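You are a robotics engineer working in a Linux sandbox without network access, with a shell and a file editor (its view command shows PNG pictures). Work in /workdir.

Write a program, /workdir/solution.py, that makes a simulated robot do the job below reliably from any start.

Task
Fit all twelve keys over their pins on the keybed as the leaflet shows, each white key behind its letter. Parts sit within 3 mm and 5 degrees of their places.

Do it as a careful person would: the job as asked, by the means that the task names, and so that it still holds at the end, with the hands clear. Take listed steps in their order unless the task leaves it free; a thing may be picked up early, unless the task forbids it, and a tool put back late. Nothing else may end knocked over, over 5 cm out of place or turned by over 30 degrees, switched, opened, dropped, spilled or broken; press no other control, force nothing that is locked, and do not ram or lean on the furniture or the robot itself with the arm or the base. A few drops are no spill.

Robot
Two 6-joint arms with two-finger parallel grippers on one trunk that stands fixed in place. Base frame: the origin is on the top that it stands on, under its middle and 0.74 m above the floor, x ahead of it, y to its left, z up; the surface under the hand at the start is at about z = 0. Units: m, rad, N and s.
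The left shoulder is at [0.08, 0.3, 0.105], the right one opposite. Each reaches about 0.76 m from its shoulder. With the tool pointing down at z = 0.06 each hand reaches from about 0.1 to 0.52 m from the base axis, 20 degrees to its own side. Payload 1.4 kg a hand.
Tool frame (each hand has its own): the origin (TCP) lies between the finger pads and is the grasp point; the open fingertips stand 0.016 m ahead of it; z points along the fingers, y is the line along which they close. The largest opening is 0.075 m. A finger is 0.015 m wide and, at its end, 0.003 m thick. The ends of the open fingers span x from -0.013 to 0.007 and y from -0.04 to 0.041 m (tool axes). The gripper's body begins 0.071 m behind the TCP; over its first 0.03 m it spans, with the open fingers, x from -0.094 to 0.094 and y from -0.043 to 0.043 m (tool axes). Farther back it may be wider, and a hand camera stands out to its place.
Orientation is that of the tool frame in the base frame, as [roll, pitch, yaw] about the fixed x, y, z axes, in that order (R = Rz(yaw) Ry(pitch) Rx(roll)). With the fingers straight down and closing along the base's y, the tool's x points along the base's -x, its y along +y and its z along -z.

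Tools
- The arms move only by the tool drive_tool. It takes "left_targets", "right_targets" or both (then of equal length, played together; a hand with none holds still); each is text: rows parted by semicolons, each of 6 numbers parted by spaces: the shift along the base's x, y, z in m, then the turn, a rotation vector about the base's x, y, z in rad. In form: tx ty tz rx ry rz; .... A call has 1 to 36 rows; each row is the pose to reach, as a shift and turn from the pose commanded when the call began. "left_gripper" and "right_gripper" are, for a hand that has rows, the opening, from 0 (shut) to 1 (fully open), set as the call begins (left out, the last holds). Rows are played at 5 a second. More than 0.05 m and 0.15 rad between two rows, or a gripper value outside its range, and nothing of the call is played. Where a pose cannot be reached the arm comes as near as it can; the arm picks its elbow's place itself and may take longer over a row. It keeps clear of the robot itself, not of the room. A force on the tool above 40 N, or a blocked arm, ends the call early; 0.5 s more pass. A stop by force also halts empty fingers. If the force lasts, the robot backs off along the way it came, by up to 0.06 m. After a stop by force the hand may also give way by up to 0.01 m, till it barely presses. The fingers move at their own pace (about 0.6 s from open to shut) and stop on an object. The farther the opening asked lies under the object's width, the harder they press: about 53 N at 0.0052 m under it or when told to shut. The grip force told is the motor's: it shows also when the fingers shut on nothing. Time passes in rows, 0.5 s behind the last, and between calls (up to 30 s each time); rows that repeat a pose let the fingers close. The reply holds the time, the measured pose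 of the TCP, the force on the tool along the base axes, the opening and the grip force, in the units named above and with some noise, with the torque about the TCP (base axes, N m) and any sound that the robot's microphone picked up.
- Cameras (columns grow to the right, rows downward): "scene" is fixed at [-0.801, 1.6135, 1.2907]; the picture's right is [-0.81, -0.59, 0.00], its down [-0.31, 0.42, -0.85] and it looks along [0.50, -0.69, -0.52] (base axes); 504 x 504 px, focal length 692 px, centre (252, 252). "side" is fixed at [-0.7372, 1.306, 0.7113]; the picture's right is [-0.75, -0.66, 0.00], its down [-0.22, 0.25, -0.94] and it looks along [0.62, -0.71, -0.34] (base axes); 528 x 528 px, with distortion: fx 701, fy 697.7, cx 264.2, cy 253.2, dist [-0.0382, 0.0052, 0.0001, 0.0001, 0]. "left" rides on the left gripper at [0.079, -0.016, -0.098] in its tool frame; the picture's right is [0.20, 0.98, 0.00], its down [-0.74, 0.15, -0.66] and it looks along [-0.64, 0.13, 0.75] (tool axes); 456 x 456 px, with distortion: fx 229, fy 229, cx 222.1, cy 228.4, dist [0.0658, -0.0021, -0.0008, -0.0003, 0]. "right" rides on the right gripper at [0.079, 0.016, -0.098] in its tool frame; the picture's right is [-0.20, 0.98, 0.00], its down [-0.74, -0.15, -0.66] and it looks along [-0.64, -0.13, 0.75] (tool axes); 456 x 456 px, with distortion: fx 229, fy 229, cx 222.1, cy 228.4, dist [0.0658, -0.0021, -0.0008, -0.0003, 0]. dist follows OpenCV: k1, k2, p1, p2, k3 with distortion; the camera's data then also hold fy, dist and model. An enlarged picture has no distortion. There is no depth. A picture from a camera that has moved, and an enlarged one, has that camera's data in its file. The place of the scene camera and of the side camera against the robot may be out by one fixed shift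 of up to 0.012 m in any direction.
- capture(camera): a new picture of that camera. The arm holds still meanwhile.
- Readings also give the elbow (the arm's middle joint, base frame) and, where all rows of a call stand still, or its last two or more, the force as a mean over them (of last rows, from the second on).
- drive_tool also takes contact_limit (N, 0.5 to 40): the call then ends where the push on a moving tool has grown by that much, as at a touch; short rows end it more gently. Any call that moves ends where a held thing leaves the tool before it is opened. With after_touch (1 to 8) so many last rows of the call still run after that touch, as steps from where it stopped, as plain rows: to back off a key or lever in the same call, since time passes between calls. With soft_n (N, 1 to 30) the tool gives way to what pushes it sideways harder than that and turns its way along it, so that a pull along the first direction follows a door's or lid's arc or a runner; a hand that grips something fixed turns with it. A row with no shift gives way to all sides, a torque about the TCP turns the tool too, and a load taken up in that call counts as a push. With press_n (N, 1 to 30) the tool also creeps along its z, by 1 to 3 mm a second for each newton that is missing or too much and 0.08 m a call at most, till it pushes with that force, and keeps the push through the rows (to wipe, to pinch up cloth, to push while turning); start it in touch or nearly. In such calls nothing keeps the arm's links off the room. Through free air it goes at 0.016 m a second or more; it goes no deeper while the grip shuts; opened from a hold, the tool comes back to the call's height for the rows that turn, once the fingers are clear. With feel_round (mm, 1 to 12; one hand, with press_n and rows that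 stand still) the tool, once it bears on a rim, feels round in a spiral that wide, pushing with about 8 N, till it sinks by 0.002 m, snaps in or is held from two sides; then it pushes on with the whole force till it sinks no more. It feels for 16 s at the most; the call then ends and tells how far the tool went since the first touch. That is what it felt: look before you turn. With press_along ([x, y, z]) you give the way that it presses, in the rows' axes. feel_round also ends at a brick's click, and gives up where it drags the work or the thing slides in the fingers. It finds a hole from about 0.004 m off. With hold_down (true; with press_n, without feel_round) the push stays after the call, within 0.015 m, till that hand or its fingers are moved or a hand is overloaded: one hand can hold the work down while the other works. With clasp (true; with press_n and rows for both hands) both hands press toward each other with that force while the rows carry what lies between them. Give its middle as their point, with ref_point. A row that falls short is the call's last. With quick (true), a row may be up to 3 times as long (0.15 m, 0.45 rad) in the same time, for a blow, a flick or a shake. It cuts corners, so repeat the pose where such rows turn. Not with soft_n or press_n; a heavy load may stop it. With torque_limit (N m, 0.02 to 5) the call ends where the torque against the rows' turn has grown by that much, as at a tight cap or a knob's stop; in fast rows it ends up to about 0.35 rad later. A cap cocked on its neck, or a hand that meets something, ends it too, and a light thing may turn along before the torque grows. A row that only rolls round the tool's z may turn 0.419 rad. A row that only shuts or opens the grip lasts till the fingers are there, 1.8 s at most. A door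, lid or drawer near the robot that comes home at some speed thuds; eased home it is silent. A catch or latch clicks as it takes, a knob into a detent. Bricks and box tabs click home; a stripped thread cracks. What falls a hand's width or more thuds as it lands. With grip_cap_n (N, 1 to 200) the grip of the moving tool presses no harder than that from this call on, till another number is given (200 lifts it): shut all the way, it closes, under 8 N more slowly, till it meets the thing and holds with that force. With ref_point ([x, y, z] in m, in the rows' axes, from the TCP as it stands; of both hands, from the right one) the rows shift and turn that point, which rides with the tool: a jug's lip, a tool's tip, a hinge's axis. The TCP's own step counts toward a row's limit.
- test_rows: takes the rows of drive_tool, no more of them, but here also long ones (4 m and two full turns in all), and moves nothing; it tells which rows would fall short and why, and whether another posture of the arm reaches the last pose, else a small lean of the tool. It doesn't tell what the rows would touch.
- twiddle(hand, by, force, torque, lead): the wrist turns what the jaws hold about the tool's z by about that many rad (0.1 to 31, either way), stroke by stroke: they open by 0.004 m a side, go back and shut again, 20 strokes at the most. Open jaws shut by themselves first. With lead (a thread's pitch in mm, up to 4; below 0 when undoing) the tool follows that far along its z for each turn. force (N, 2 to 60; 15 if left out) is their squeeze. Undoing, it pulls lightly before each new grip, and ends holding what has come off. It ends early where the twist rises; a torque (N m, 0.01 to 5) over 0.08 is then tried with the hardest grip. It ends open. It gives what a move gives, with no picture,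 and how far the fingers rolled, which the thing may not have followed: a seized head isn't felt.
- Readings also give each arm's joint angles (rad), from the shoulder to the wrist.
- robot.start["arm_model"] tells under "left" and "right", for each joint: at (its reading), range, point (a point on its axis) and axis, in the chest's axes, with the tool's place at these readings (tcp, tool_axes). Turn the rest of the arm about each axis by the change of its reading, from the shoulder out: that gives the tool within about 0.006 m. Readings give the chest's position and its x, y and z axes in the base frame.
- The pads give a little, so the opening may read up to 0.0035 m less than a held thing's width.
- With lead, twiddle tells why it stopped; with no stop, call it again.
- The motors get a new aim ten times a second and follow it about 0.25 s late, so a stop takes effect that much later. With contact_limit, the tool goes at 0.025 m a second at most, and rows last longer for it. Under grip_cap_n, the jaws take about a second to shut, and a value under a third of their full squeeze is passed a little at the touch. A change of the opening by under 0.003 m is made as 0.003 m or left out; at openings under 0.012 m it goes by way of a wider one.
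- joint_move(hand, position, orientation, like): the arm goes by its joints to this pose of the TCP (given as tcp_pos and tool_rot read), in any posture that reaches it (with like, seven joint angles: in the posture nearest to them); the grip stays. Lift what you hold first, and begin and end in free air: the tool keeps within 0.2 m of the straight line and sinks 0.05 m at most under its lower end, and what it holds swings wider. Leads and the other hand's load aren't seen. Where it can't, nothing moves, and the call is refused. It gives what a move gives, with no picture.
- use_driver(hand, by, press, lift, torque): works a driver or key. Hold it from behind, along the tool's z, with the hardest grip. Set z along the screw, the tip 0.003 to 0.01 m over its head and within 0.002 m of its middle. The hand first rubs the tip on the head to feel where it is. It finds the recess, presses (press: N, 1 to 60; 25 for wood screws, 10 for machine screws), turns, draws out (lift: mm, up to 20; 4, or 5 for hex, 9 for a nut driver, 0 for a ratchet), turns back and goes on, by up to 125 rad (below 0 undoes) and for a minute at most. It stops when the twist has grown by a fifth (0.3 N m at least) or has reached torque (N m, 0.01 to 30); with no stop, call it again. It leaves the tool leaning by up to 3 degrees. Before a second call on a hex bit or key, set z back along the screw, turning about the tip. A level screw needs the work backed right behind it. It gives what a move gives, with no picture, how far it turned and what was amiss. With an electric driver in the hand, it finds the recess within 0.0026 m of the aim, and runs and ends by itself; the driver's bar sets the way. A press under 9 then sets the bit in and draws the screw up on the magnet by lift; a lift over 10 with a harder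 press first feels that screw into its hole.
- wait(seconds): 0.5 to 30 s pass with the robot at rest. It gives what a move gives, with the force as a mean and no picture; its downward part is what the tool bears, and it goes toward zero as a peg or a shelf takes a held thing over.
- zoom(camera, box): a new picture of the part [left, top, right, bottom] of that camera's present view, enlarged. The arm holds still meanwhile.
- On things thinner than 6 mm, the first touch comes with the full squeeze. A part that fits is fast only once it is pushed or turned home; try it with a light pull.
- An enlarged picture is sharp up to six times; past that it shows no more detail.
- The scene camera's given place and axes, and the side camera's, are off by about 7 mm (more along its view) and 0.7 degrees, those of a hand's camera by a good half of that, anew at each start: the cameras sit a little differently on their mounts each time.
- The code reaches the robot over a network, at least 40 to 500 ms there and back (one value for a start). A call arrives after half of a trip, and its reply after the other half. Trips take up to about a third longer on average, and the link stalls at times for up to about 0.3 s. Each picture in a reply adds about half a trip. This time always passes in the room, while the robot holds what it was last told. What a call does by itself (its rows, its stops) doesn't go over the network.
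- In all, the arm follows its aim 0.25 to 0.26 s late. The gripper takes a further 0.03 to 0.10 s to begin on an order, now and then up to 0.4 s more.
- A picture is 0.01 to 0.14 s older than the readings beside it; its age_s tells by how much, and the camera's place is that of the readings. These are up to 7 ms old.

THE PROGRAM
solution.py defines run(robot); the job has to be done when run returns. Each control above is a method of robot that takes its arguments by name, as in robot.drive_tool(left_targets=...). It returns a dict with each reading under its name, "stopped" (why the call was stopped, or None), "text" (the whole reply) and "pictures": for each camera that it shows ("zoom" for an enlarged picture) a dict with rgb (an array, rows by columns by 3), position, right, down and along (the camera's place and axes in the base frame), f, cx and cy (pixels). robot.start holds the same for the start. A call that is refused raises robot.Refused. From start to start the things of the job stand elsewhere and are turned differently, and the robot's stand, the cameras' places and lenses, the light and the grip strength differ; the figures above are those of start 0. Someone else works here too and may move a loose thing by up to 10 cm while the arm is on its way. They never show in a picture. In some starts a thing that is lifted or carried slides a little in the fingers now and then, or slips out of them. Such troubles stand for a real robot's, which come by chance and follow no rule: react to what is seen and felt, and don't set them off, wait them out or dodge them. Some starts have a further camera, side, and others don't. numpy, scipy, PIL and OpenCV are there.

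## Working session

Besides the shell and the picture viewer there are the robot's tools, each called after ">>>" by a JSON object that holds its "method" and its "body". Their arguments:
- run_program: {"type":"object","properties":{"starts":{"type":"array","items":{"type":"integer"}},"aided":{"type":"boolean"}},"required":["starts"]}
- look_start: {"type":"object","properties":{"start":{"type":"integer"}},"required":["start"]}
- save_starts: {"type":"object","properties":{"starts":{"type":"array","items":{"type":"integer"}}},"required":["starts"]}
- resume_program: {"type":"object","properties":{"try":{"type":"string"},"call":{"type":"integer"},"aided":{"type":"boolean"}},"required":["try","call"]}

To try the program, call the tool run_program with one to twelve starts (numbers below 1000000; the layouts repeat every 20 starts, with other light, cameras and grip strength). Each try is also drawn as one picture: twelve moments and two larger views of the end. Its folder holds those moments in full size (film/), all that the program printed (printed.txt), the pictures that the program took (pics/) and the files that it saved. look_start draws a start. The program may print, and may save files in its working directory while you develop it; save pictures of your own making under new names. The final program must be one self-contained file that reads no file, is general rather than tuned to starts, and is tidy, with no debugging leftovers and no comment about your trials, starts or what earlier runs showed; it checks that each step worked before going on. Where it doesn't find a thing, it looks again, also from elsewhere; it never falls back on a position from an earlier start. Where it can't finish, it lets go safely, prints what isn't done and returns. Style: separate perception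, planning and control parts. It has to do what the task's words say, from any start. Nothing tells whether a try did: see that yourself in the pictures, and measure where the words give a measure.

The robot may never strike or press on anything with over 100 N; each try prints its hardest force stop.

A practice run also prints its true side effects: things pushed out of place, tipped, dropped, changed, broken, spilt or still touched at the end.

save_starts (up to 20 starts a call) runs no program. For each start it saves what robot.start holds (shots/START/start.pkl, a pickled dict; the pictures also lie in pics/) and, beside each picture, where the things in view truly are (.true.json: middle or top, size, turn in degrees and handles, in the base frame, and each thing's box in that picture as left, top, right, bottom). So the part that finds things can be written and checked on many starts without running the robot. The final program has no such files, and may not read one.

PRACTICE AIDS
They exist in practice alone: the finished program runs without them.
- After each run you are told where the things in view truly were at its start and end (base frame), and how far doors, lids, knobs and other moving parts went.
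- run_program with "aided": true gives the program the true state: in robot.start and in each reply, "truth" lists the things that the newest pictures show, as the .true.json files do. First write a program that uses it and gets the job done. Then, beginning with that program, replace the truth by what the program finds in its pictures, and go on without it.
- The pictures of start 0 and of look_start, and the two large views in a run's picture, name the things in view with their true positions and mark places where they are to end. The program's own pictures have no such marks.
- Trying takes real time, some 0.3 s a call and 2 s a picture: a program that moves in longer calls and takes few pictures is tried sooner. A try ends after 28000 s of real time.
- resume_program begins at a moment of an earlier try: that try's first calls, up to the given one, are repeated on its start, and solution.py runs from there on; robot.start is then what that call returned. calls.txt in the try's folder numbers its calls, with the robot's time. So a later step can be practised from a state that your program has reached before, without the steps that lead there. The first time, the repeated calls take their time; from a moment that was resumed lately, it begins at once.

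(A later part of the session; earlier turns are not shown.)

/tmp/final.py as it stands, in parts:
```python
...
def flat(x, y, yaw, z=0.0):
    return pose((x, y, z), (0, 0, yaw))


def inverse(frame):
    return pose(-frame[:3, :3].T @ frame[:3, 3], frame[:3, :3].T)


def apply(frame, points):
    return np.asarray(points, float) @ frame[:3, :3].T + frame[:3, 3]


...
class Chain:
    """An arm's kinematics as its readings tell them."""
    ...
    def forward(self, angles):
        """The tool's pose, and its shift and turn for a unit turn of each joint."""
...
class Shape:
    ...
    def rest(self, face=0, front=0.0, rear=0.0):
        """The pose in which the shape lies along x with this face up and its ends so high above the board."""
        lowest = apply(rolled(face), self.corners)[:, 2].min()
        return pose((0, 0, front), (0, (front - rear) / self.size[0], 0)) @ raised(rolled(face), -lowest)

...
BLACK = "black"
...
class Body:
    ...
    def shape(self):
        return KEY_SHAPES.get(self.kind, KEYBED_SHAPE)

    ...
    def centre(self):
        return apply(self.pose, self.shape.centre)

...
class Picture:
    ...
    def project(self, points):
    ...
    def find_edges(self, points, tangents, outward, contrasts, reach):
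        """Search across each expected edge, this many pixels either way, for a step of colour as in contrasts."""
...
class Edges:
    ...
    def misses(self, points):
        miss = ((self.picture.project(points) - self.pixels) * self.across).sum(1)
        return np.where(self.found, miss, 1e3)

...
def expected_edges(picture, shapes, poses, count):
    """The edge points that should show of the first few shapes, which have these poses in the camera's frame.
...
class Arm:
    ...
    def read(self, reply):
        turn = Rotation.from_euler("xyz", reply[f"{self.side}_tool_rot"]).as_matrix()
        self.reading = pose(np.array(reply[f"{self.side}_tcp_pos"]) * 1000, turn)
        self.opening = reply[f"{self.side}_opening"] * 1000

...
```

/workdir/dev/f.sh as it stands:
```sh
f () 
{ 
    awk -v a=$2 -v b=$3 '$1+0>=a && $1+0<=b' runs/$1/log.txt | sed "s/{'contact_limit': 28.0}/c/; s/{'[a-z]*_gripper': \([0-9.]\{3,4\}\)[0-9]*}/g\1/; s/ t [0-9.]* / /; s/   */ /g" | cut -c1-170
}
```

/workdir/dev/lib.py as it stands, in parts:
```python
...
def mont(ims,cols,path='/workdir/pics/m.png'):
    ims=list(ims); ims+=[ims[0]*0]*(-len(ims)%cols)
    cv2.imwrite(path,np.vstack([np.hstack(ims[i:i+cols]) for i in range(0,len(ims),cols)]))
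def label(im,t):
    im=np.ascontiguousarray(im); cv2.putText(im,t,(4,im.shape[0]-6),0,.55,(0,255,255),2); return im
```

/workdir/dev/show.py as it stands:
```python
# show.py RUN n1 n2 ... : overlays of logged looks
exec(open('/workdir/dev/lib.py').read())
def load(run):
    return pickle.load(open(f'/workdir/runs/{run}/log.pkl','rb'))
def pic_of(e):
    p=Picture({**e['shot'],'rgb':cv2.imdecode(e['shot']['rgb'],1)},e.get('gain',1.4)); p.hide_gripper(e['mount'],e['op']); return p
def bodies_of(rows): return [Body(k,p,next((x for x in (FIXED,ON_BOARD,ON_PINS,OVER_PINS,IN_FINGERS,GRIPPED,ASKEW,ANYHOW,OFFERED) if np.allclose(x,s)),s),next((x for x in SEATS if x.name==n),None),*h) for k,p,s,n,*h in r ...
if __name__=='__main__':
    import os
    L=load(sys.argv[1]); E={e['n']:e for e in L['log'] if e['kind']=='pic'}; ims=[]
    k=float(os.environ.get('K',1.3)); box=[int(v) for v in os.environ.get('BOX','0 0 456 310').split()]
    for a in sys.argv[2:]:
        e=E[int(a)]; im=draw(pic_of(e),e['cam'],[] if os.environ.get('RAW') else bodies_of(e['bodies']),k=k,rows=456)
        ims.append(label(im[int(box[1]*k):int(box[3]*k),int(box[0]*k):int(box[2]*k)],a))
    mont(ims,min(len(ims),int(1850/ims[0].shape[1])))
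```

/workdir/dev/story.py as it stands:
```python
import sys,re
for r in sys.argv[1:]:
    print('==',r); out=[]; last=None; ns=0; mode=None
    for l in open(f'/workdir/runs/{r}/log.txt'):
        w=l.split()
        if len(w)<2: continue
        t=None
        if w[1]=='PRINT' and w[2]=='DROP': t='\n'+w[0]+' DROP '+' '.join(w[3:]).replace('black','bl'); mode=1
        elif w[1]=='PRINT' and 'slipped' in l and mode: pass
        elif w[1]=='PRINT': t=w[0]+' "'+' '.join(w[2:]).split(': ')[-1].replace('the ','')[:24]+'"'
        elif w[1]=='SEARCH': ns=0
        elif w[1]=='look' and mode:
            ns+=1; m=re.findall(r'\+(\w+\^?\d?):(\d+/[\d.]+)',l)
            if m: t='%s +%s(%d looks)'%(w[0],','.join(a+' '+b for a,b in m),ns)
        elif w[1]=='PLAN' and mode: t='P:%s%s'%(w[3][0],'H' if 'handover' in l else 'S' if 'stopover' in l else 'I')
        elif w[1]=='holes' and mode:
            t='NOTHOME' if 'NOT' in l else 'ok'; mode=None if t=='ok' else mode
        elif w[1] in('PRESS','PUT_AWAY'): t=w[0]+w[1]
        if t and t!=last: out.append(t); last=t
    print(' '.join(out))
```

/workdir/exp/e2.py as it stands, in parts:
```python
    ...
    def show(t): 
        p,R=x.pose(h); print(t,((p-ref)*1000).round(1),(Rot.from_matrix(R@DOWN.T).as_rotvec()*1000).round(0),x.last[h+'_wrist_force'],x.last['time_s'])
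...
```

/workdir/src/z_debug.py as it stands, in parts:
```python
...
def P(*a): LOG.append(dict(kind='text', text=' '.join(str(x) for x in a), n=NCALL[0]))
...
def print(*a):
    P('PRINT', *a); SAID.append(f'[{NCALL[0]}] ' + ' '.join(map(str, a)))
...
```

```bash
cd /workdir; python dev/story.py 018_start104 018_start105 018_start100 018_start120 | cut -c1-330
```

```text
== 018_start104
118 "key has slipped from fin" 132 "key doesn't look as expe" 160 "hand doesn't settle at k" 160 "no hand can bring key to" 
170 DROP F (434 -186 14) yaw 88 175 +F 217/0.98(1 looks) P:rI 
185 DROP F (432 -185 11) yaw 88 190 +F 217/0.98(1 looks) P:rI 
203 DROP F (428 -177 58) yaw 85 207 +F 215/0.98(1 looks) P:rI 
220 DROP F (394 66 55) yaw -2 230 +F^3 100/0.99(3 looks) P:rH 234 "key doesn't look as expe" 240 +F^3 212/0.92(2 looks) P:rH 264PUT_AWAY 
265 DROP F (256 46 65) yaw -60 271 +F 166/0.99(2 looks) P:lI ok 
306 DROP G (453 183 60) yaw -50 312 +G 209/0.99(2 looks) 330 +E^1 212/0.95(9 looks) P:lI 
338 DROP G (457 189 46) yaw -51 342 +G 212/0.99(1 looks) P:lI ok 
406 DROP B (312 -114 60) yaw 56 414 +B 214/0.99(3 looks) P:rI 
425 DROP B (331 -81 59) yaw 40 429 +B^3 93/0.94(1 looks) 429 "no hand can bring key to" P:lI ok 
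473 DROP bl (417 97 50) yaw -2 NOTHOME 481 "left arm didn't get thro" P:rS 
493 DROP bl (368 -144 63) yaw 73 497 +bl 122/0.97(1 looks) P:rS 517 +bl 123/0.99(1 looks) 523 +B^3 88/0.85(3 looks) P:lI ok 
553 DROP bl (285 -87 69) yaw 56 557 +bl^2 89/0.89(1 looks) P:rH 570 "fingers didn't shut on k" 572 +bl 123/0.95,bl^2 88/0.95(1 looks) P:lH 584 "fingers didn't shut on k" 588 +bl^2 89/0.93(1 looks) P:rI ok 693PRESS 722 "hand doesn't settle at k" 727 "key doesn't look as expe" 
755 DROP E (310 114 76) yaw -3 763 +E^2 184/0.99(3 looks) P:rH 
779 DROP E (251 -21 70) yaw 24 786 +E^3 146/0.85(2 looks) P:rH 795 "key doesn't look as expe" 809 +E^1 231/0.92(6 looks) P:lH 818 "gripped E (-5.1 -15.9 -0" 821 "slid E (-1.7 15.8 -0.2 3" 832PUT_AWAY P:lI 890 "gripped E (0.6 -0.0 2.2 " 919 "key doesn't go over its " 919PUT_AWAY P:lI 
944 DROP E (393 86 57) yaw -2 950 +E 63/0.98(2 looks) P:lS 990 "key doesn't look as expe" 995 +E 125/0.93(2 looks) P:lS 1006 "gripped E (-2.6 0.1 -3.0" 1009 "slid E (-0.2 -0.3 6.0 0." 1045 +B^1 236/0.98(14 looks) P:lH 
1056 DROP B (249 10 38) yaw 21 1060 +B^3 64/0.90(1 looks) 1060 "no hand can bring key to" NOTHOME ok 1087 "keys E, B, D sharp aren'"
== 018_start105

70 DROP D (238 49 58) yaw -97 75 +D 212/0.96(1 looks) P:lI ok 
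118 DROP E (382 95 32) yaw 3 ok 
190 DROP A (326 253 66) yaw -69 194 +A 218/0.99(1 looks) P:lI ok 
233 DROP B (342 -71 60) yaw 40 243 +B^3 235/0.92(3 looks) P:rH 258 "hand doesn't settle at k" P:rS 263 "key doesn't look as expe" 269 +B^3 190/0.92(2 looks) P:rH 293PUT_AWAY P:lI ok 
338 DROP bl (392 146 69) yaw -5 352 +bl^1 87/0.99(6 looks) P:lH 363 "slid black (-3.0 0.7 0.3" 374PUT_AWAY 
375 DROP bl (272 7 80) yaw 5 388 +bl^3 131/0.94(4 looks) P:rH 404 "hand doesn't settle at k" P:rH 413 "gripped black (-7.1 -2.6" 
415 DROP bl (267 28 81) yaw -0 428 +bl^3 105/0.96(4 looks) P:rH 
439 DROP bl (269 14 77) yaw 3 449 +bl^3 120/0.99(3 looks) P:rH 
460 DROP bl (268 15 70) yaw 11 473 +bl^3 112/0.93(4 looks) P:rH 497PUT_AWAY 507 +bl 124/0.99(1 looks) P:lI ok 
545 DROP bl (416 214 84) yaw -50 551 +bl^3 39/0.90,bl^3 160/0.85(2 looks) P:lS 557 "key doesn't look as expe" 562 +bl^2 65/0.95(2 looks) 562 "no hand can bring key to" P:rI ok 
598 DROP bl (400 2 82) yaw 7 603 +bl 99/0.99(1 looks) P:rI 672 "key doesn't go over its " 672PUT_AWAY P:rI 
693 DROP bl (409 6 67) yaw 3 703 +bl^3 75/0.97(3 looks) 703 "no hand can bring key to" 709 "no hand can bring key to" 716 "keys D sharp, F sharp, A"
== 018_start100

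50 DROP C (375 281 62) yaw -58 54 +C^3 213/0.99(1 looks) P:lS 
63 DROP C (364 261 58) yaw -37 67 +C^1 151/0.90(1 looks) P:lS 81 "key doesn't look as expe" 84 +C^3 201/0.92(1 looks) P:lS P:rH 106 "a place is out of reach." 106PUT_AWAY 106 "a place is out of reach." 106PUT_AWAY 106 "a place is out of reach." 106PUT_AWAY 106 "a place is out of reach." 106PUT_AWAY 106 "a place is out of reach."
== 018_start120

71 DROP D (266 37 60) yaw 81 76 +D 229/0.98(1 looks) P:rS P:lI 106 "gripped D (1.1 0.6 -1.0 " ok 169 "key isn't where it was." 
183 DROP F (312 168 63) yaw 33 193 +F 172/0.99(4 looks) P:lI 
205 DROP F (309 158 81) yaw 20 229 +F 134/0.99(11 looks) P:lI ok 260 "slid G (-0.0 0.4 -1.6 -0" 
298 DROP A (386 71 34) yaw 1 ok 
319 DROP B (320 -56 69) yaw 56 326 +B 206/0.99(2 looks) P:rI ok 
383 DROP bl (401 168 81) yaw -6 403 +bl^1 78/0.95(9 looks) P:lH 412 "slid black (1.2 -0.1 0.1" 423PUT_AWAY P:rS P:lI ok 
518 DROP bl (346 -67 66) yaw 40 522 +bl 84/0.83(1 looks) 522 "no hand can bring key to" 525 +bl 120/0.97(2 looks) NOTHOME ok 
558 DROP bl (332 -15 60) yaw 1 562 +bl 103/0.95(1 looks) P:lI 
577 DROP bl (341 2 67) yaw 2 583 +bl 64/0.92(2 looks) 583 "no hand can bring key to" 589 "keys F sharp, G sharp, A"
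```

```bash
cd /workdir; source dev/f.sh; f 018_start100 84 106 | head -48 | cut -c1-190; echo; f 018_start25 556 560
```

```text
 84 look l 14.4s (0.6 -0.0 -0.7 -0.1 0.2 -0.1) ke:316/0.96 bl:31/0.94 A:137/0.96 bl:89/0.85 G:191/0.99 +C^3:201/0.92 
 84 PLAN 8.3s left face 3 station 66 bite 10.0 pitch 2 play 20 stopover 
 84 PICK left C(363 259 24) 
 84 REACH_ROUND left C(363 259 24) 
 85 drive l 7 (6.4 4.2 -35.0 2.0 11.8 -25.6) {'left_gripper': np.float64(0.5280000000000001)} F (-3 1 1) op 39.9 
 86 look l 2.4s (2.0 1.1 -0.4 -0.1 -0.2 0.2) ke:230/0.99 C^3:203/0.88 
 87 drive l 10 (-6.9 0.4 -40.9 -0.1 0.6 -0.7) c F (-2 0 1) op 39.9 
 88 look l 2.1s (0.5 -0.2 -0.5 -0.0 0.2 -0.1) ke:111/0.99 C^3:173/0.82 
 89 drive l 4 (0.0 0.0 0.0 0.0 0.0 0.0) g0.0 F (0 0 0) op 19.0 
 90 drive l 7 (0.4 0.4 43.6 -0.0 -0.1 0.0) F (-1 -0 -2) op 19.0 
 91 look l 2.3s (0.5 -0.3 0.1 0.1 0.0 0.1) ke:222/0.99 *C^3:109/0.87 hand (-71.0 -9.7 -7.4 -89.9 1.1 1.2)
 91 LAY_DOWN left (205 33 11)
 92 drive l 2 (0.2 -0.0 3.7 0.1 0.4 -0.0) F (-2 0 -1) op 19.0 
 93 drive l 32 (-141.2 -157.7 -14.8 10.1 -6.7 108.6) F (2 -0 0) op 19.0 
 94 look l 2.0s (1.9 -1.7 -1.2 0.2 -0.2 -0.4) ke:227/0.97 *C^3:113/0.84 hand (-70.8 -9.5 -7.3 -89.9 1.1 1.3)
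 95 drive l 13 (-3.4 1.5 -44.3 0.1 0.1 0.6) c F (-0 1 -0) op 19.0 
 95 RELEASE left 16
 96 drive l 4 (0.0 0.0 0.0 0.0 0.0 0.0) g0.46 F (0 1 1) op 35.0 
 97 drive l 6 (-0.3 -0.6 37.6 -0.0 -0.0 0.1) F (-2 2 -2) op 35.0 
 98 look l 2.7s (-0.9 -1.2 0.1 0.3 -0.3 -0.1) ke:195/0.93 C^3:211/0.80 
 98 PLAN 0.5s right face 3 station 140 bite 8.0 pitch 20 play 20 handover
 99 drive l 28 (102.9 221.6 68.2 -4.3 -0.2 -75.8) F (-3 -1 -1) op 35.0 
 99 PICK right C(214 116 11) 
 99 REACH_ROUND right C(214 116 11) 
 100 drive r 26 (-66.7 475.5 -69.0 13.0 -17.0 73.9) {'right_gripper': np.float64(0.5066666666666667)} F (-1 -5 -0) op 38.0 
 101 look r 2.2s (0.1 -1.8 -3.2 -0.5 -0.4 -0.4) ke:219/0.91 C^3:100/0.96 
 102 drive r 10 (2.5 18.4 -36.3 0.7 0.3 1.7) c F (-6 -13 -2) op 38.0 
 103 look r 1.5s (-0.2 0.1 -0.1 0.1 0.0 -0.2) ke:129/0.60 C^3:88/0.97 
 104 drive r 2 (0.0 2.4 -0.6 0.2 -0.2 -0.1) c F (0 1 1) op 38.0 
 105 look r 1.5s (0.0 -0.4 -0.2 0.0 -0.1 -0.2) ke:123/0.49 C^3:86/0.97 
 106 drive r 4 (0.0 0.0 0.0 0.0 0.0 0.0) g0.0 F (0 0 -0) op 17.5 
 106 PRINT Key C: a place is out of reach.
 106 PUT_AWAY right
 106 LAY_DOWN right (247 14 11)
 106 PRINT Key C: a place is out of reach.
 106 PUT_AWAY right
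 106 LAY_DOWN right (247 14 11)
 106 PRINT Key C: a place is out of reach.
 106 PUT_AWAY right
 106 LAY_DOWN right (247 14 11)
 106 PRINT Key C: a place is out of reach.
 106 PUT_AWAY right
 106 LAY_DOWN right (247 14 11)
 106 PRINT Key C: a place is out of reach.
 106 PUT_AWAY right
 106 LAY_DOWN right (247 14 11)
 106 PRINT Key C: a place is out of reach.
 106 FILL D

 556 look l 34.4s (-0.7 -0.9 0.8 -0.1 0.0 -0.2) ke:822/0.99 bl:26/0.53 bl:83/0.96 G:97/0.93 C:160/0.99 D:147/0.99 F:116/0.98 +A^2:254/0.85 
 556 PLAN 1.2s right face 2 station 140 bite 8.0 pitch 2 play 20 handover
 557 drive l 13 (-32.9 229.6 15.3 1.8 5.3 34.2) F (-2 -0 -1) op 0.0 
 557 PICK right A(356 26 51) 
 557 REACH_ROUND right A(356 26 51) 
 558 drive r 19 (2.3 159.8 2.7 13.4 -24.9 83.1) {'right_gripper': np.float64(0.42933333333333334)} F (4 1 3) op 32.0 
 559 drive r 19 (2.6 145.6 3.6 20.5 -41.1 70.9) {'right_gripper': np.float64(0.42933333333333334)} F (1 0 1) op 32.0 ['row 18 (row 18: joint 6 at its end (1 is at the sho
 559 PRINT Key A: the right arm didn't get through.
 559 PLAN 1.4s right face 2 station 140 bite 8.0 pitch 2 play 20 handover
 559 PICK right A(356 26 51) 
 559 REACH_ROUND right A(356 26 51) 
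 560 drive r 3 (-0.3 8.3 -1.5 1.8 -2.1 4.7) {'right_gripper': np.float64(0.42933333333333334)} F (-4 -3 -3) op 32.0 ['row 2 (row 2: joint 6 at its end (1 is at the should
 560 PRINT Key A: the right arm didn't get through.
 560 PLAN 1.3s right face 2 station 140 bite 8.0 pitch 2 play 20 handover
 560 PICK right A(356 26 51) 
 560 REACH_ROUND right A(356 26 51) 
```

```bash
cd /workdir; source dev/f.sh; f 018_start25 172 187 | cut -c1-150; f 018_start101 416 432 | cut -c1-150; f 018_start105 243 258 | cut -c1-150
```

```text
 172 look l 23.1s (-1.8 -0.6 0.2 0.0 -0.1 -0.3) ke:589/0.99 bl:51/0.98 bl:66/0.97 B:90/0.99 G:109/0.99 C:137/0.99 A:76/0.98 +E^2:106/0.99 
 172 PLAN 0.8s left face 2 station 140 bite 8.0 pitch 8 play 20 handover
 172 PICK left E(350 220 9) 
 172 REACH_ROUND left E(350 220 9) 
 173 drive l 10 (143.8 73.6 -51.5 -0.7 -2.0 38.4) {'left_gripper': np.float64(0.42933333333333334)} F (-2 1 -1) op 32.0 
 174 look l 1.9s (-0.1 0.6 0.8 -0.7 -0.1 -0.1) ke:360/0.86 E^2:77/0.98 
 175 drive l 3 (4.0 -0.5 0.2 3.5 1.0 0.3) F (-3 -0 0) op 32.0 
 176 look l 1.9s (0.3 1.6 0.5 -0.2 0.0 0.2) ke:335/0.87 E^2:88/0.98 
 177 drive l 3 (0.5 -4.1 -0.3 3.0 0.5 -0.4) F (4 1 2) op 32.0 
 178 look l 1.5s (-0.2 0.5 0.0 -0.0 0.0 0.1) ke:330/0.90 E^2:84/0.98 
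 179 drive l 3 (1.7 -1.9 -0.3 3.0 0.6 0.2) F (-2 0 -1) op 32.0 
 180 look l 1.7s (-0.1 -0.1 -0.1 -0.1 -0.1 -0.0) ke:323/0.97 E^2:82/0.98 
 181 drive l 3 (2.8 -1.6 0.4 3.0 0.8 0.2) F (-1 1 -0) op 32.0 
 182 look l 1.3s (0.6 0.1 -0.8 -0.1 -0.1 -0.1) ke:294/0.94 E^2:81/0.94 
 183 drive l 3 (1.7 -2.4 1.0 2.9 0.9 0.1) F (-4 1 -2) op 32.0 
 184 look l 1.4s (0.1 0.2 -0.2 -0.0 -0.1 -0.0) ke:316/0.98 E^2:61/0.93 
 185 drive l 11 (5.4 12.9 -45.7 1.9 0.7 0.7) c F (4 -3 6) op 32.0 
 186 look l 1.6s (0.1 -1.5 -0.3 -0.1 -0.1 -0.5) ke:136/0.94 E^2:35/0.81 
 187 drive l 3 (3.5 5.3 -5.4 0.4 0.3 0.9) c F (-4 -2 8) op 32.0 
 187 PRINT Key E: the hand doesn't settle at the key.
 187 PLAN 3.1s left face 2 station 66 bite 7.0 pitch 8 play 9 stopover 
 187 PICK left E(363 227 1) 
 187 REACH_ROUND left E(363 227 1) 
 416 look l 17.2s (-0.2 0.3 -1.5 0.2 -0.0 0.3) ke:743/0.97 C:91/0.98 E:94/0.98 bl:56/0.81 G:82/0.98 F:45/0.97 D:90/0.92 +bl^3:45/0.97 +bl^3:80/0.93 GO
 416 PLAN 0.5s right face 3 station 104 bite 8.0 pitch 8 play 20 handover
 417 drive l 15 (41.9 292.2 13.5 3.7 5.2 47.9) F (-2 -1 -1) op 0.0 
 417 PICK right black(254 12 31) 
 417 REACH_ROUND right black(254 12 31) 
 418 drive r 20 (-23.2 299.8 -54.9 1.0 -18.3 -30.3) {'right_gripper': np.float64(0.5086666666666666)} F (0 -2 -1) op 38.1 
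 419 look r 1.8s (-0.7 0.2 -0.4 0.1 -0.3 0.0) ke:634/0.99 bl^3:30/0.91 
 420 drive r 6 (4.9 -0.8 -23.3 -0.1 0.2 -1.3) c F (0 -0 1) op 38.1 
 421 look r 1.4s (-1.7 0.1 0.2 0.1 0.0 0.2) ke:521/0.99 bl^3:54/0.93 
 422 drive r 7 (0.8 -4.5 22.9 -0.1 0.9 3.1) F (-0 -1 -0) op 38.1 
 423 look r 1.7s (0.3 -0.7 0.7 0.0 -0.0 0.0) ke:639/0.99 bl^3:56/0.68 
 424 drive r 7 (7.6 0.2 -25.7 0.2 0.6 0.8) c F (-0 1 5) op 38.1 
 425 look r 2.0s (-0.1 -0.6 0.4 0.1 0.0 0.1) ke:536/0.99 bl^3:40/0.92 
 426 drive r 2 (-2.2 0.9 -3.9 -0.1 0.5 -0.4) c F (0 0 7) op 38.1 
 427 look r 1.7s (0.6 -0.6 0.4 0.1 -0.0 -0.1) ke:548/0.98 bl^3:31/0.58 bl^3:30/0.70 
 428 drive r 3 (3.7 -2.1 -3.5 0.0 0.5 -0.1) c F (-1 -0 7) op 38.1 
 429 look r 2.4s (-0.4 0.0 0.3 0.1 0.0 0.0) ke:530/0.99 bl^3:39/0.81 
 430 drive r 3 (2.4 -1.8 -4.9 0.1 0.8 -0.3) c F (-2 1 10) op 38.1 
 431 look r 2.1s (-0.0 -0.3 0.3 0.0 -0.0 -0.0) ke:480/0.99 bl^3:35/0.84 
 432 drive r 3 (2.3 -1.8 -6.0 -0.0 0.5 -0.3) c F (-2 0 12) op 38.1 
 432 PRINT Key D sharp: the hand doesn't settle at the key.
 432 PLAN 56.7s left face 3 station 45 bite 7.0 pitch 8 play 20 stopover 
 243 look r 21.5s (-0.7 -0.1 0.9 0.1 -0.1 -0.1) ke:774/0.98 E:30/0.94 C:43/0.75 G:112/0.98 F:81/0.93 bl:139/0.96 bl:102/0.99 D:74/0.92 A:213/0.95 +B^3
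 243 PLAN 1.3s right face 3 station 140 bite 8.0 pitch 8 play 20 handover
 243 PICK right B(347 -75 10) 
 243 REACH_ROUND right B(347 -75 10) 
 244 drive r 6 (58.3 48.1 -46.6 13.0 5.8 -15.9) {'right_gripper': np.float64(0.5066666666666667)} F (-2 0 -0) op 38.0 
 245 look r 2.0s (-0.1 0.4 0.2 0.1 -0.2 0.2) ke:561/0.99 B^3:120/0.84 
 246 drive r 4 (9.2 -2.8 -0.1 1.1 1.9 0.1) F (-9 -2 -1) op 38.0 
 247 look r 2.1s (1.1 -0.5 0.1 0.1 0.1 -0.0) ke:500/0.98 B^3:108/0.79 
 248 drive r 10 (2.6 12.0 -43.0 1.2 1.1 0.3) c F (-6 -3 2) op 38.0 
 249 look r 2.7s (0.7 -1.4 0.2 0.2 -0.2 -0.1) ke:277/0.92 B^3:84/0.79 
 250 drive r 2 (-0.3 3.0 -1.7 1.1 0.7 0.3) c F (2 -1 3) op 38.2 
 251 look r 2.1s (-0.1 -0.3 -0.3 0.0 -0.1 -0.2) ke:279/0.92 B^3:94/0.89 
 252 drive r 2 (-0.5 0.7 -1.2 1.9 0.7 -0.1) c F (2 -1 4) op 38.0 
 253 look r 2.3s (0.2 -0.7 0.6 -0.0 0.0 0.0) ke:293/0.95 B^3:96/0.83 
 254 drive r 2 (-0.3 0.9 -2.5 1.8 0.8 0.1) c F (-0 -1 3) op 38.2 
 255 look r 2.4s (0.0 -0.5 0.2 0.0 -0.1 -0.0) ke:304/0.97 B^3:96/0.95 
 256 drive r 3 (3.5 2.4 -3.9 1.7 1.1 0.2) c F (-4 -4 5) op 38.2 
 257 look r 2.2s (0.3 -0.7 0.4 0.1 -0.1 -0.1) ke:325/0.99 B^3:101/0.88 
 258 drive r 3 (2.1 2.7 -5.4 1.7 0.9 0.3) c F (-3 -4 7) op 38.2 
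 258 PRINT Key B: the hand doesn't settle at the key.
 258 PLAN 2.1s right face 3 station 18 bite 10.0 pitch 8 play 14 stopover 
 258 PICK right B(362 -67 2) 
 258 REACH_ROUND right B(362 -67 2) 
```

```bash
cd /workdir; grep -h "refused" runs/018_start25/log.txt | head -2 | cut -c1-250; cat > dev/t27.py <<'EOF'
# newly admitted keys against the truth
exec(open('dev/show.py').read().split("if __name__")[0])
for r in sys.argv[1:]:
    L=load(r); off=None; first=True
    for e in L['log']:
        if e['kind']!='pic' or not e['bodies'] or not e['truth']: continue
        if first and r==sys.argv[1]: print([t for t in e['truth'] if 'key' in str(t)][0]); first=False
        T=e['truth']; B=bodies_of(e['bodies']); P0=bodies_of(e['prior'])
        break
EOF
python dev/t27.py 018_start25; python - <<'EOF'
exec(open('/workdir/dev/show.py').read().split("if __name__")[0])
L=load('018_start100'); c=Chain(L['start'],'right'); print(c.limits,c.rest)
for el in np.arange(0,3.2,.2):
    a=c.rest.copy(); a[2]=el; f,J=c.forward(a); print(round(el,1),round(np.linalg.det(J[:,:]/[[300],[300],[300],[1],[1],[1]]),3),end='; ')
EOF
```

```text
 594 PRINT Key B: a call was refused (row 1 steps farther than a row can; nothing moved).
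{'name': 'white piano key', 'centre': [0.385, 0.318, 0.022], 'size': [0.022, 0.165, 0.02], 'yaw': -180.0, 'tilt': 0, 'foot_top_z': [0.012, 0.032]}
[[-2.58  3.02]
 [-1.54  2.06]
 [ 0.03  3.05]
 [-1.54  1.54]
 [ 0.03  3.11]
 [-2.06  2.06]] [0.01 0.46 1.26 1.45 1.57 0.01]
0.0 0.155; 0.2 0.03; 0.4 -0.133; 0.6 -0.318; 0.8 -0.503; 1.0 -0.665; 1.2 -0.787; 1.4 -0.853; 1.6 -0.857; 1.8 -0.801; 2.0 -0.695; 2.2 -0.554; 2.4 -0.399; 2.6 -0.251; 2.8 -0.127; 3.0 -0.041; 
```

```bash
cd /workdir; cat > dev/t27.py <<'EOF'
# newly admitted keys against the truth
exec(open('dev/show.py').read().split("if __name__")[0])
def truths(L):
    """for each look, the true key centres in the program's world frame"""
    kb=[t for t in L['start']['truth'] if t['name']=='keybed frame'][0]; out={}
    for e in L['log']:
        if e['kind']!='pic' or not e['bodies'] or not e['truth']: continue
        W=e['bodies'][0][1]@inverse(flat(kb['centre'][0]*1000,kb['centre'][1]*1000,0,12))
        out[e['n']]=[(t['name'][0]=='b',apply(W,np.array(t['centre'])*1000),t['tilt'],t['yaw']) for t in e['truth'] if 'piano key' in t['name']]
    return out
def err(b,T):
    c=[(np.linalg.norm(b.centre-t[1]),t[2],t[1]) for t in T if t[0]==(b.kind==BLACK)]
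    return min(c,key=lambda x:x[0]) if c else (999,0,0)
if __name__=='__main__':
  for r in sys.argv[1:]:
    L=load(r); TT=truths(L); good=[]; bad=[]
    for e in L['log']:
        if e['kind']!='pic' or e['n'] not in TT or e['n']<40: continue
        B=bodies_of(e['bodies']); P0=bodies_of(e['prior'])
        for b in B[1:]:
            if b.loose and not any(p.kind==b.kind and np.linalg.norm(p.centre-b.centre)<12 for p in P0):
                d,tilt,c=err(b,TT[e['n']]); s='%d:%s^%d z%.0f t%d d%.0f'%(e['n'],b.kind[:2],b.face,b.centre[2],tilt,d)
                if d>4: bad.append(s)
                elif tilt>3: good.append(s)
    print(r,'GOOD',' | '.join(good),'\n   BAD',' | '.join(bad))
EOF
python dev/t27.py 018_start{25,101,102,103,104,105,100,120}
```

```text
018_start25 GOOD 172:E^2 z9 t180 d1 | 209:E^2 z10 t180 d1 | 310:F^3 z12 t90 d1 | 481:A^0 z22 t9 d1 | 496:A^1 z28 t87 d1 | 605:A^0 z37 t5 d1 | 641:bl^1 z15 t130 d1 | 714:bl^3 z7 t90 d1 | 838:E^2 z9 t180 d1 | 872:E^2 z9 t180 d1 | 971:E^2 z10 t180 d0 | 1004:E^2 z11 t180 d1 | 1017:bl^1 z9 t90 d4 
   BAD 240:E^2 z26 t180 d64 | 265:F^2 z30 t0 d9 | 269:E^1 z30 t0 d25 | 275:bl^0 z16 t0 d17 | 343:bl^0 z16 t0 d15 | 556:A^2 z51 t32 d18 | 714:bl^2 z46 t90 d45 | 750:bl^0 z16 t0 d24 | 762:bl^2 z38 t130 d119 | 825:bl^2 z28 t0 d23 | 825:bl^0 z35 t0 d21 | 834:bl^2 z42 t0 d73 | 855:E^3 z45 t180 d36 | 861:E^3 z37 t180 d43 | 992:bl^1 z2 t90 d5
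018_start101 GOOD 122:D^1 z36 t76 d1 | 416:bl^3 z21 t90 d2 | 451:bl^3 z7 t90 d1 
   BAD 416:bl^3 z31 t90 d10 | 451:bl^0 z42 t0 d49 | 500:bl^0 z16 t0 d12 | 604:bl^0 z21 t0 d8
018_start102 GOOD 272:A^0 z30 t14 d0 | 663:bl^1 z48 t90 d3 | 729:bl^0 z48 t31 d1 
   BAD 504:bl^3 z46 t0 d46 | 636:bl^0 z37 t0 d8
018_start103 GOOD 224:F^2 z10 t90 d4 | 283:F^1 z9 t90 d2 | 359:A^0 z29 t14 d1 
   BAD 169:G^0 z10 t0 d17 | 229:F^2 z41 t0 d61 | 236:F^2 z47 t0 d66 | 238:bl^0 z16 t0 d16 | 257:F^1 z12 t90 d7
018_start104 GOOD 145:E^1 z10 t90 d2 | 240:F^3 z43 t58 d1 | 271:F^0 z30 t14 d1 | 312:G^0 z38 t23 d1 | 330:E^1 z9 t90 d3 | 342:G^0 z37 t24 d1 | 746:E^1 z9 t90 d3 | 809:E^1 z43 t100 d2 | 950:E^0 z48 t34 d1 | 995:E^0 z49 t33 d1 | 1045:B^1 z35 t89 d1 
   BAD 126:E^1 z14 t90 d5 | 230:F^3 z31 t58 d16 | 429:B^3 z34 t0 d31 | 523:B^3 z32 t0 d48 | 557:bl^2 z18 t0 d81 | 572:bl^2 z3 t0 d85 | 588:bl^2 z38 t0 d80 | 633:B^3 z29 t0 d49 | 675:B^1 z33 t0 d24 | 763:E^2 z18 t180 d8 | 786:E^3 z43 t110 d13 | 1060:B^3 z28 t0 d38
018_start105 GOOD 269:B^3 z9 t90 d1 | 352:bl^1 z46 t90 d3 | 388:bl^3 z32 t94 d1 | 428:bl^3 z32 t95 d2 | 449:bl^3 z31 t94 d1 | 473:bl^3 z33 t94 d2 | 551:bl^3 z7 t90 d2 
   BAD 243:B^3 z10 t90 d6 | 551:bl^3 z13 t90 d8 | 562:bl^2 z34 t90 d33 | 703:bl^3 z48 t52 d4
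018_start100 GOOD 54:C^3 z11 t90 d1 | 84:C^3 z24 t89 d1 
   BAD 67:C^1 z32 t89 d9 | 71:C^1 z30 t89 d19 | 103:G^0 z10 t0 d17
018_start120 GOOD 193:F^0 z46 t28 d1 | 229:F^0 z47 t28 d1 | 403:bl^1 z45 t90 d4 
   BAD 522:bl^0 z31 t0 d17 | 583:bl^0 z33 t0 d58
```

```bash
cd /workdir; cat > dev/t28.py <<'EOF'
# crops round the newly admitted (or given-kind) keys of logged looks
exec(open('dev/show.py').read().split("if __name__")[0])
def crop(p,cam,keys,t,allb=()):
    pts=p.project(apply(inverse(cam),np.vstack([apply(cam@b.pose if b.held else b.pose,b.shape.corners) for b in keys]))); pts=pts.clip(0,455)
    c=(pts.min(0)+pts.max(0))/2; h=max(60,np.ptp(pts,axis=0).max()/2+25); k=190/h
    im=cv2.warpAffine((p.rgb*.85).clip(0,255).astype(np.uint8)[:,:,::-1],np.array([[k,0,190-k*c[0]],[0,k,190-k*c[1]]]),(380,380),flags=cv2.INTER_CUBIC)
    B=list(keys)+[b for b in allb if b not in keys]; P=[b.pose if b.held else inverse(cam)@b.pose for b in B]
    o,l,tg,w,_e,cc,_=expected_edges(p,[b.shape for b in B],P,len(keys))
    if len(o):
        q=np.array([apply(P[i],x) for i,x in zip(o,l)]); m=p.find_edges(q,tg,w,cc,2).misses(q)
        for x,r in zip(p.project(q),m): cv2.circle(im,tuple((((x-c)*k+190)*16).astype(int)),22,(0,255,0) if abs(r)<1.1 else (0,0,255),-1,cv2.LINE_AA,4)
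    return label(im,t)
if __name__=='__main__':
  ims=[]
  for a in sys.argv[1:]:
    r,ns=a.split(':'); L=load(r if '_' in r else '018_start'+r)
    for n in ns.split(','):
        e=[x for x in L['log'] if x['kind']=='pic' and x['n']==int(n)][0]; B=bodies_of(e['bodies']); P0=bodies_of(e['prior'])
        new=[b for b in B[1:] if b.loose and not any(p.kind==b.kind and np.linalg.norm(p.centre-b.centre)<12 for p in P0)] or [b for b in B if any(b.kind==P0[i].kind and np.linalg.norm(b.centre-P0[i].centre)<20 for i in e['focus'])]
        ims.append(crop(pic_of(e),e['cam'],new,r+':'+n+' '+' '.join(b.kind[:2]+'^%d'%b.face for b in new),B))
  mont(ims,5)
EOF
python dev/t28.py 25:240,265,269,556,714,762,834 104:429,557,1060 120:522,583 103:229 102:504 105:562
```

```text
(no output)
```

View /workdir/pics/m.png

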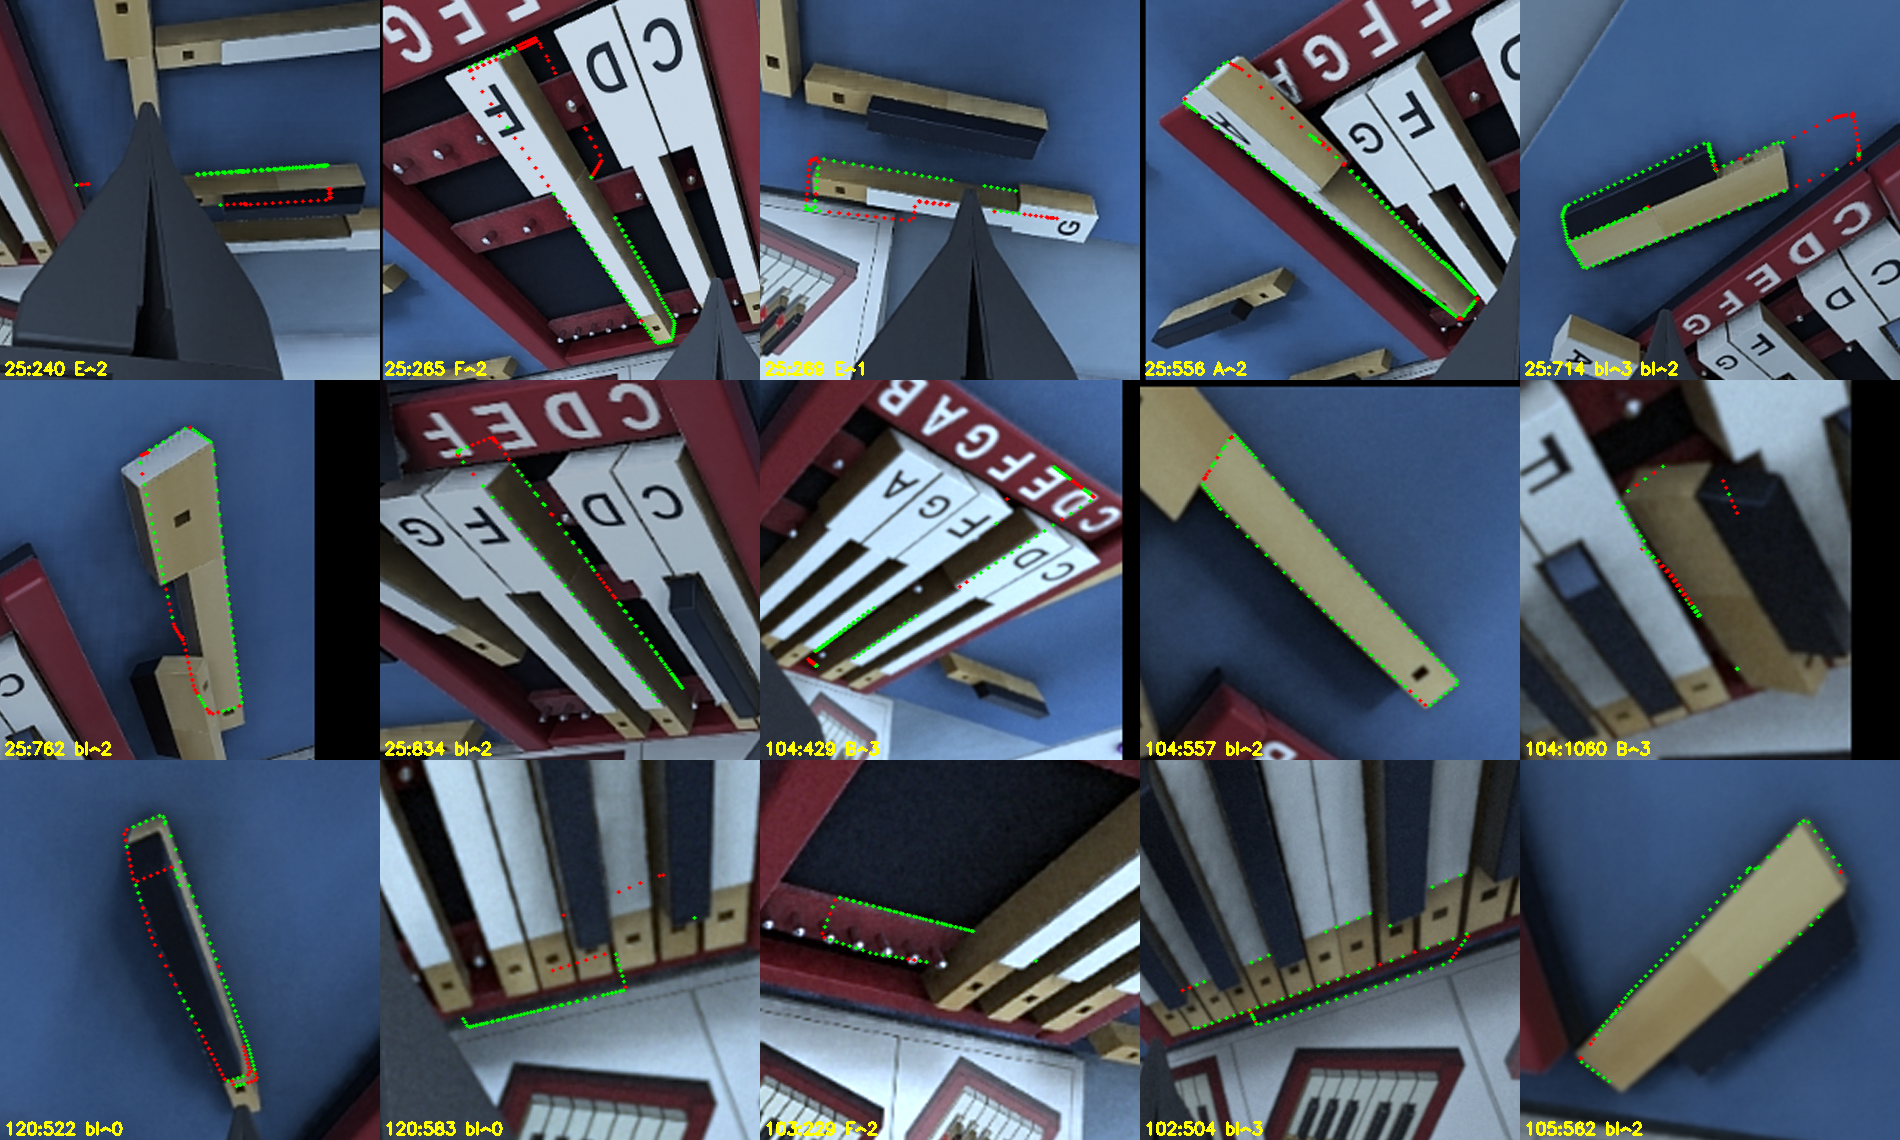

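```bash
cd /workdir; ls; wc -l src/*.py; cat build.sh; ls dev exp
```

```text
__pycache__
build.sh
dev
exp
mont.py
pics
runs
shots
solution.py
src
start0
  293 src/a_base.py
  720 src/b_see.py
  252 src/c_plan.py
  274 src/d_control.py
  182 src/e_job.py
   89 src/z_debug.py
 1810 total
#!/bin/bash
# build.sh [dev]: join the parts into solution.py
cd /workdir; cat src/[a-y]_*.py > solution.py
[ "$1" = dev ] && cat src/z_debug.py >> solution.py
[ -n "$2" ] && cat $2 >> solution.py
python -m py_compile solution.py && wc -l solution.py
dev:
ba0.py
ba1.pkl
ba1.py
ba2.pkl
ba2.py
ba3.pkl
ba3.py
core.py
ed.py
f.sh
fing.py
fing2.py
fit.py
fitb.py
gt.pkl
ins.py
kin1.py
kin2.py
letters.npy
letters.pkl
lib.py
mounts.pkl
pins.py
rect1.py
rect2.py
show.py
snap.py
stats.py
story.py
t1.py
t10.py
t11.py
t12.py
t13.py
t14.py
t15.py
t16.py
t17.py
t18.py
t19.py
t2.py
t20.py
t21.py
t22.py
t23.py
t24.py
t25.py
t26.py
t27.py
t28.py
t3.py
t4.py
t5.py
t6.py
t7.py
t8.py
t9.py
undef.py

exp:
base.py
e1.py
e2.py
e3.py
e4.py
e5.py
e6.py
e7.py
e8.py
e9.py
kin.py
```

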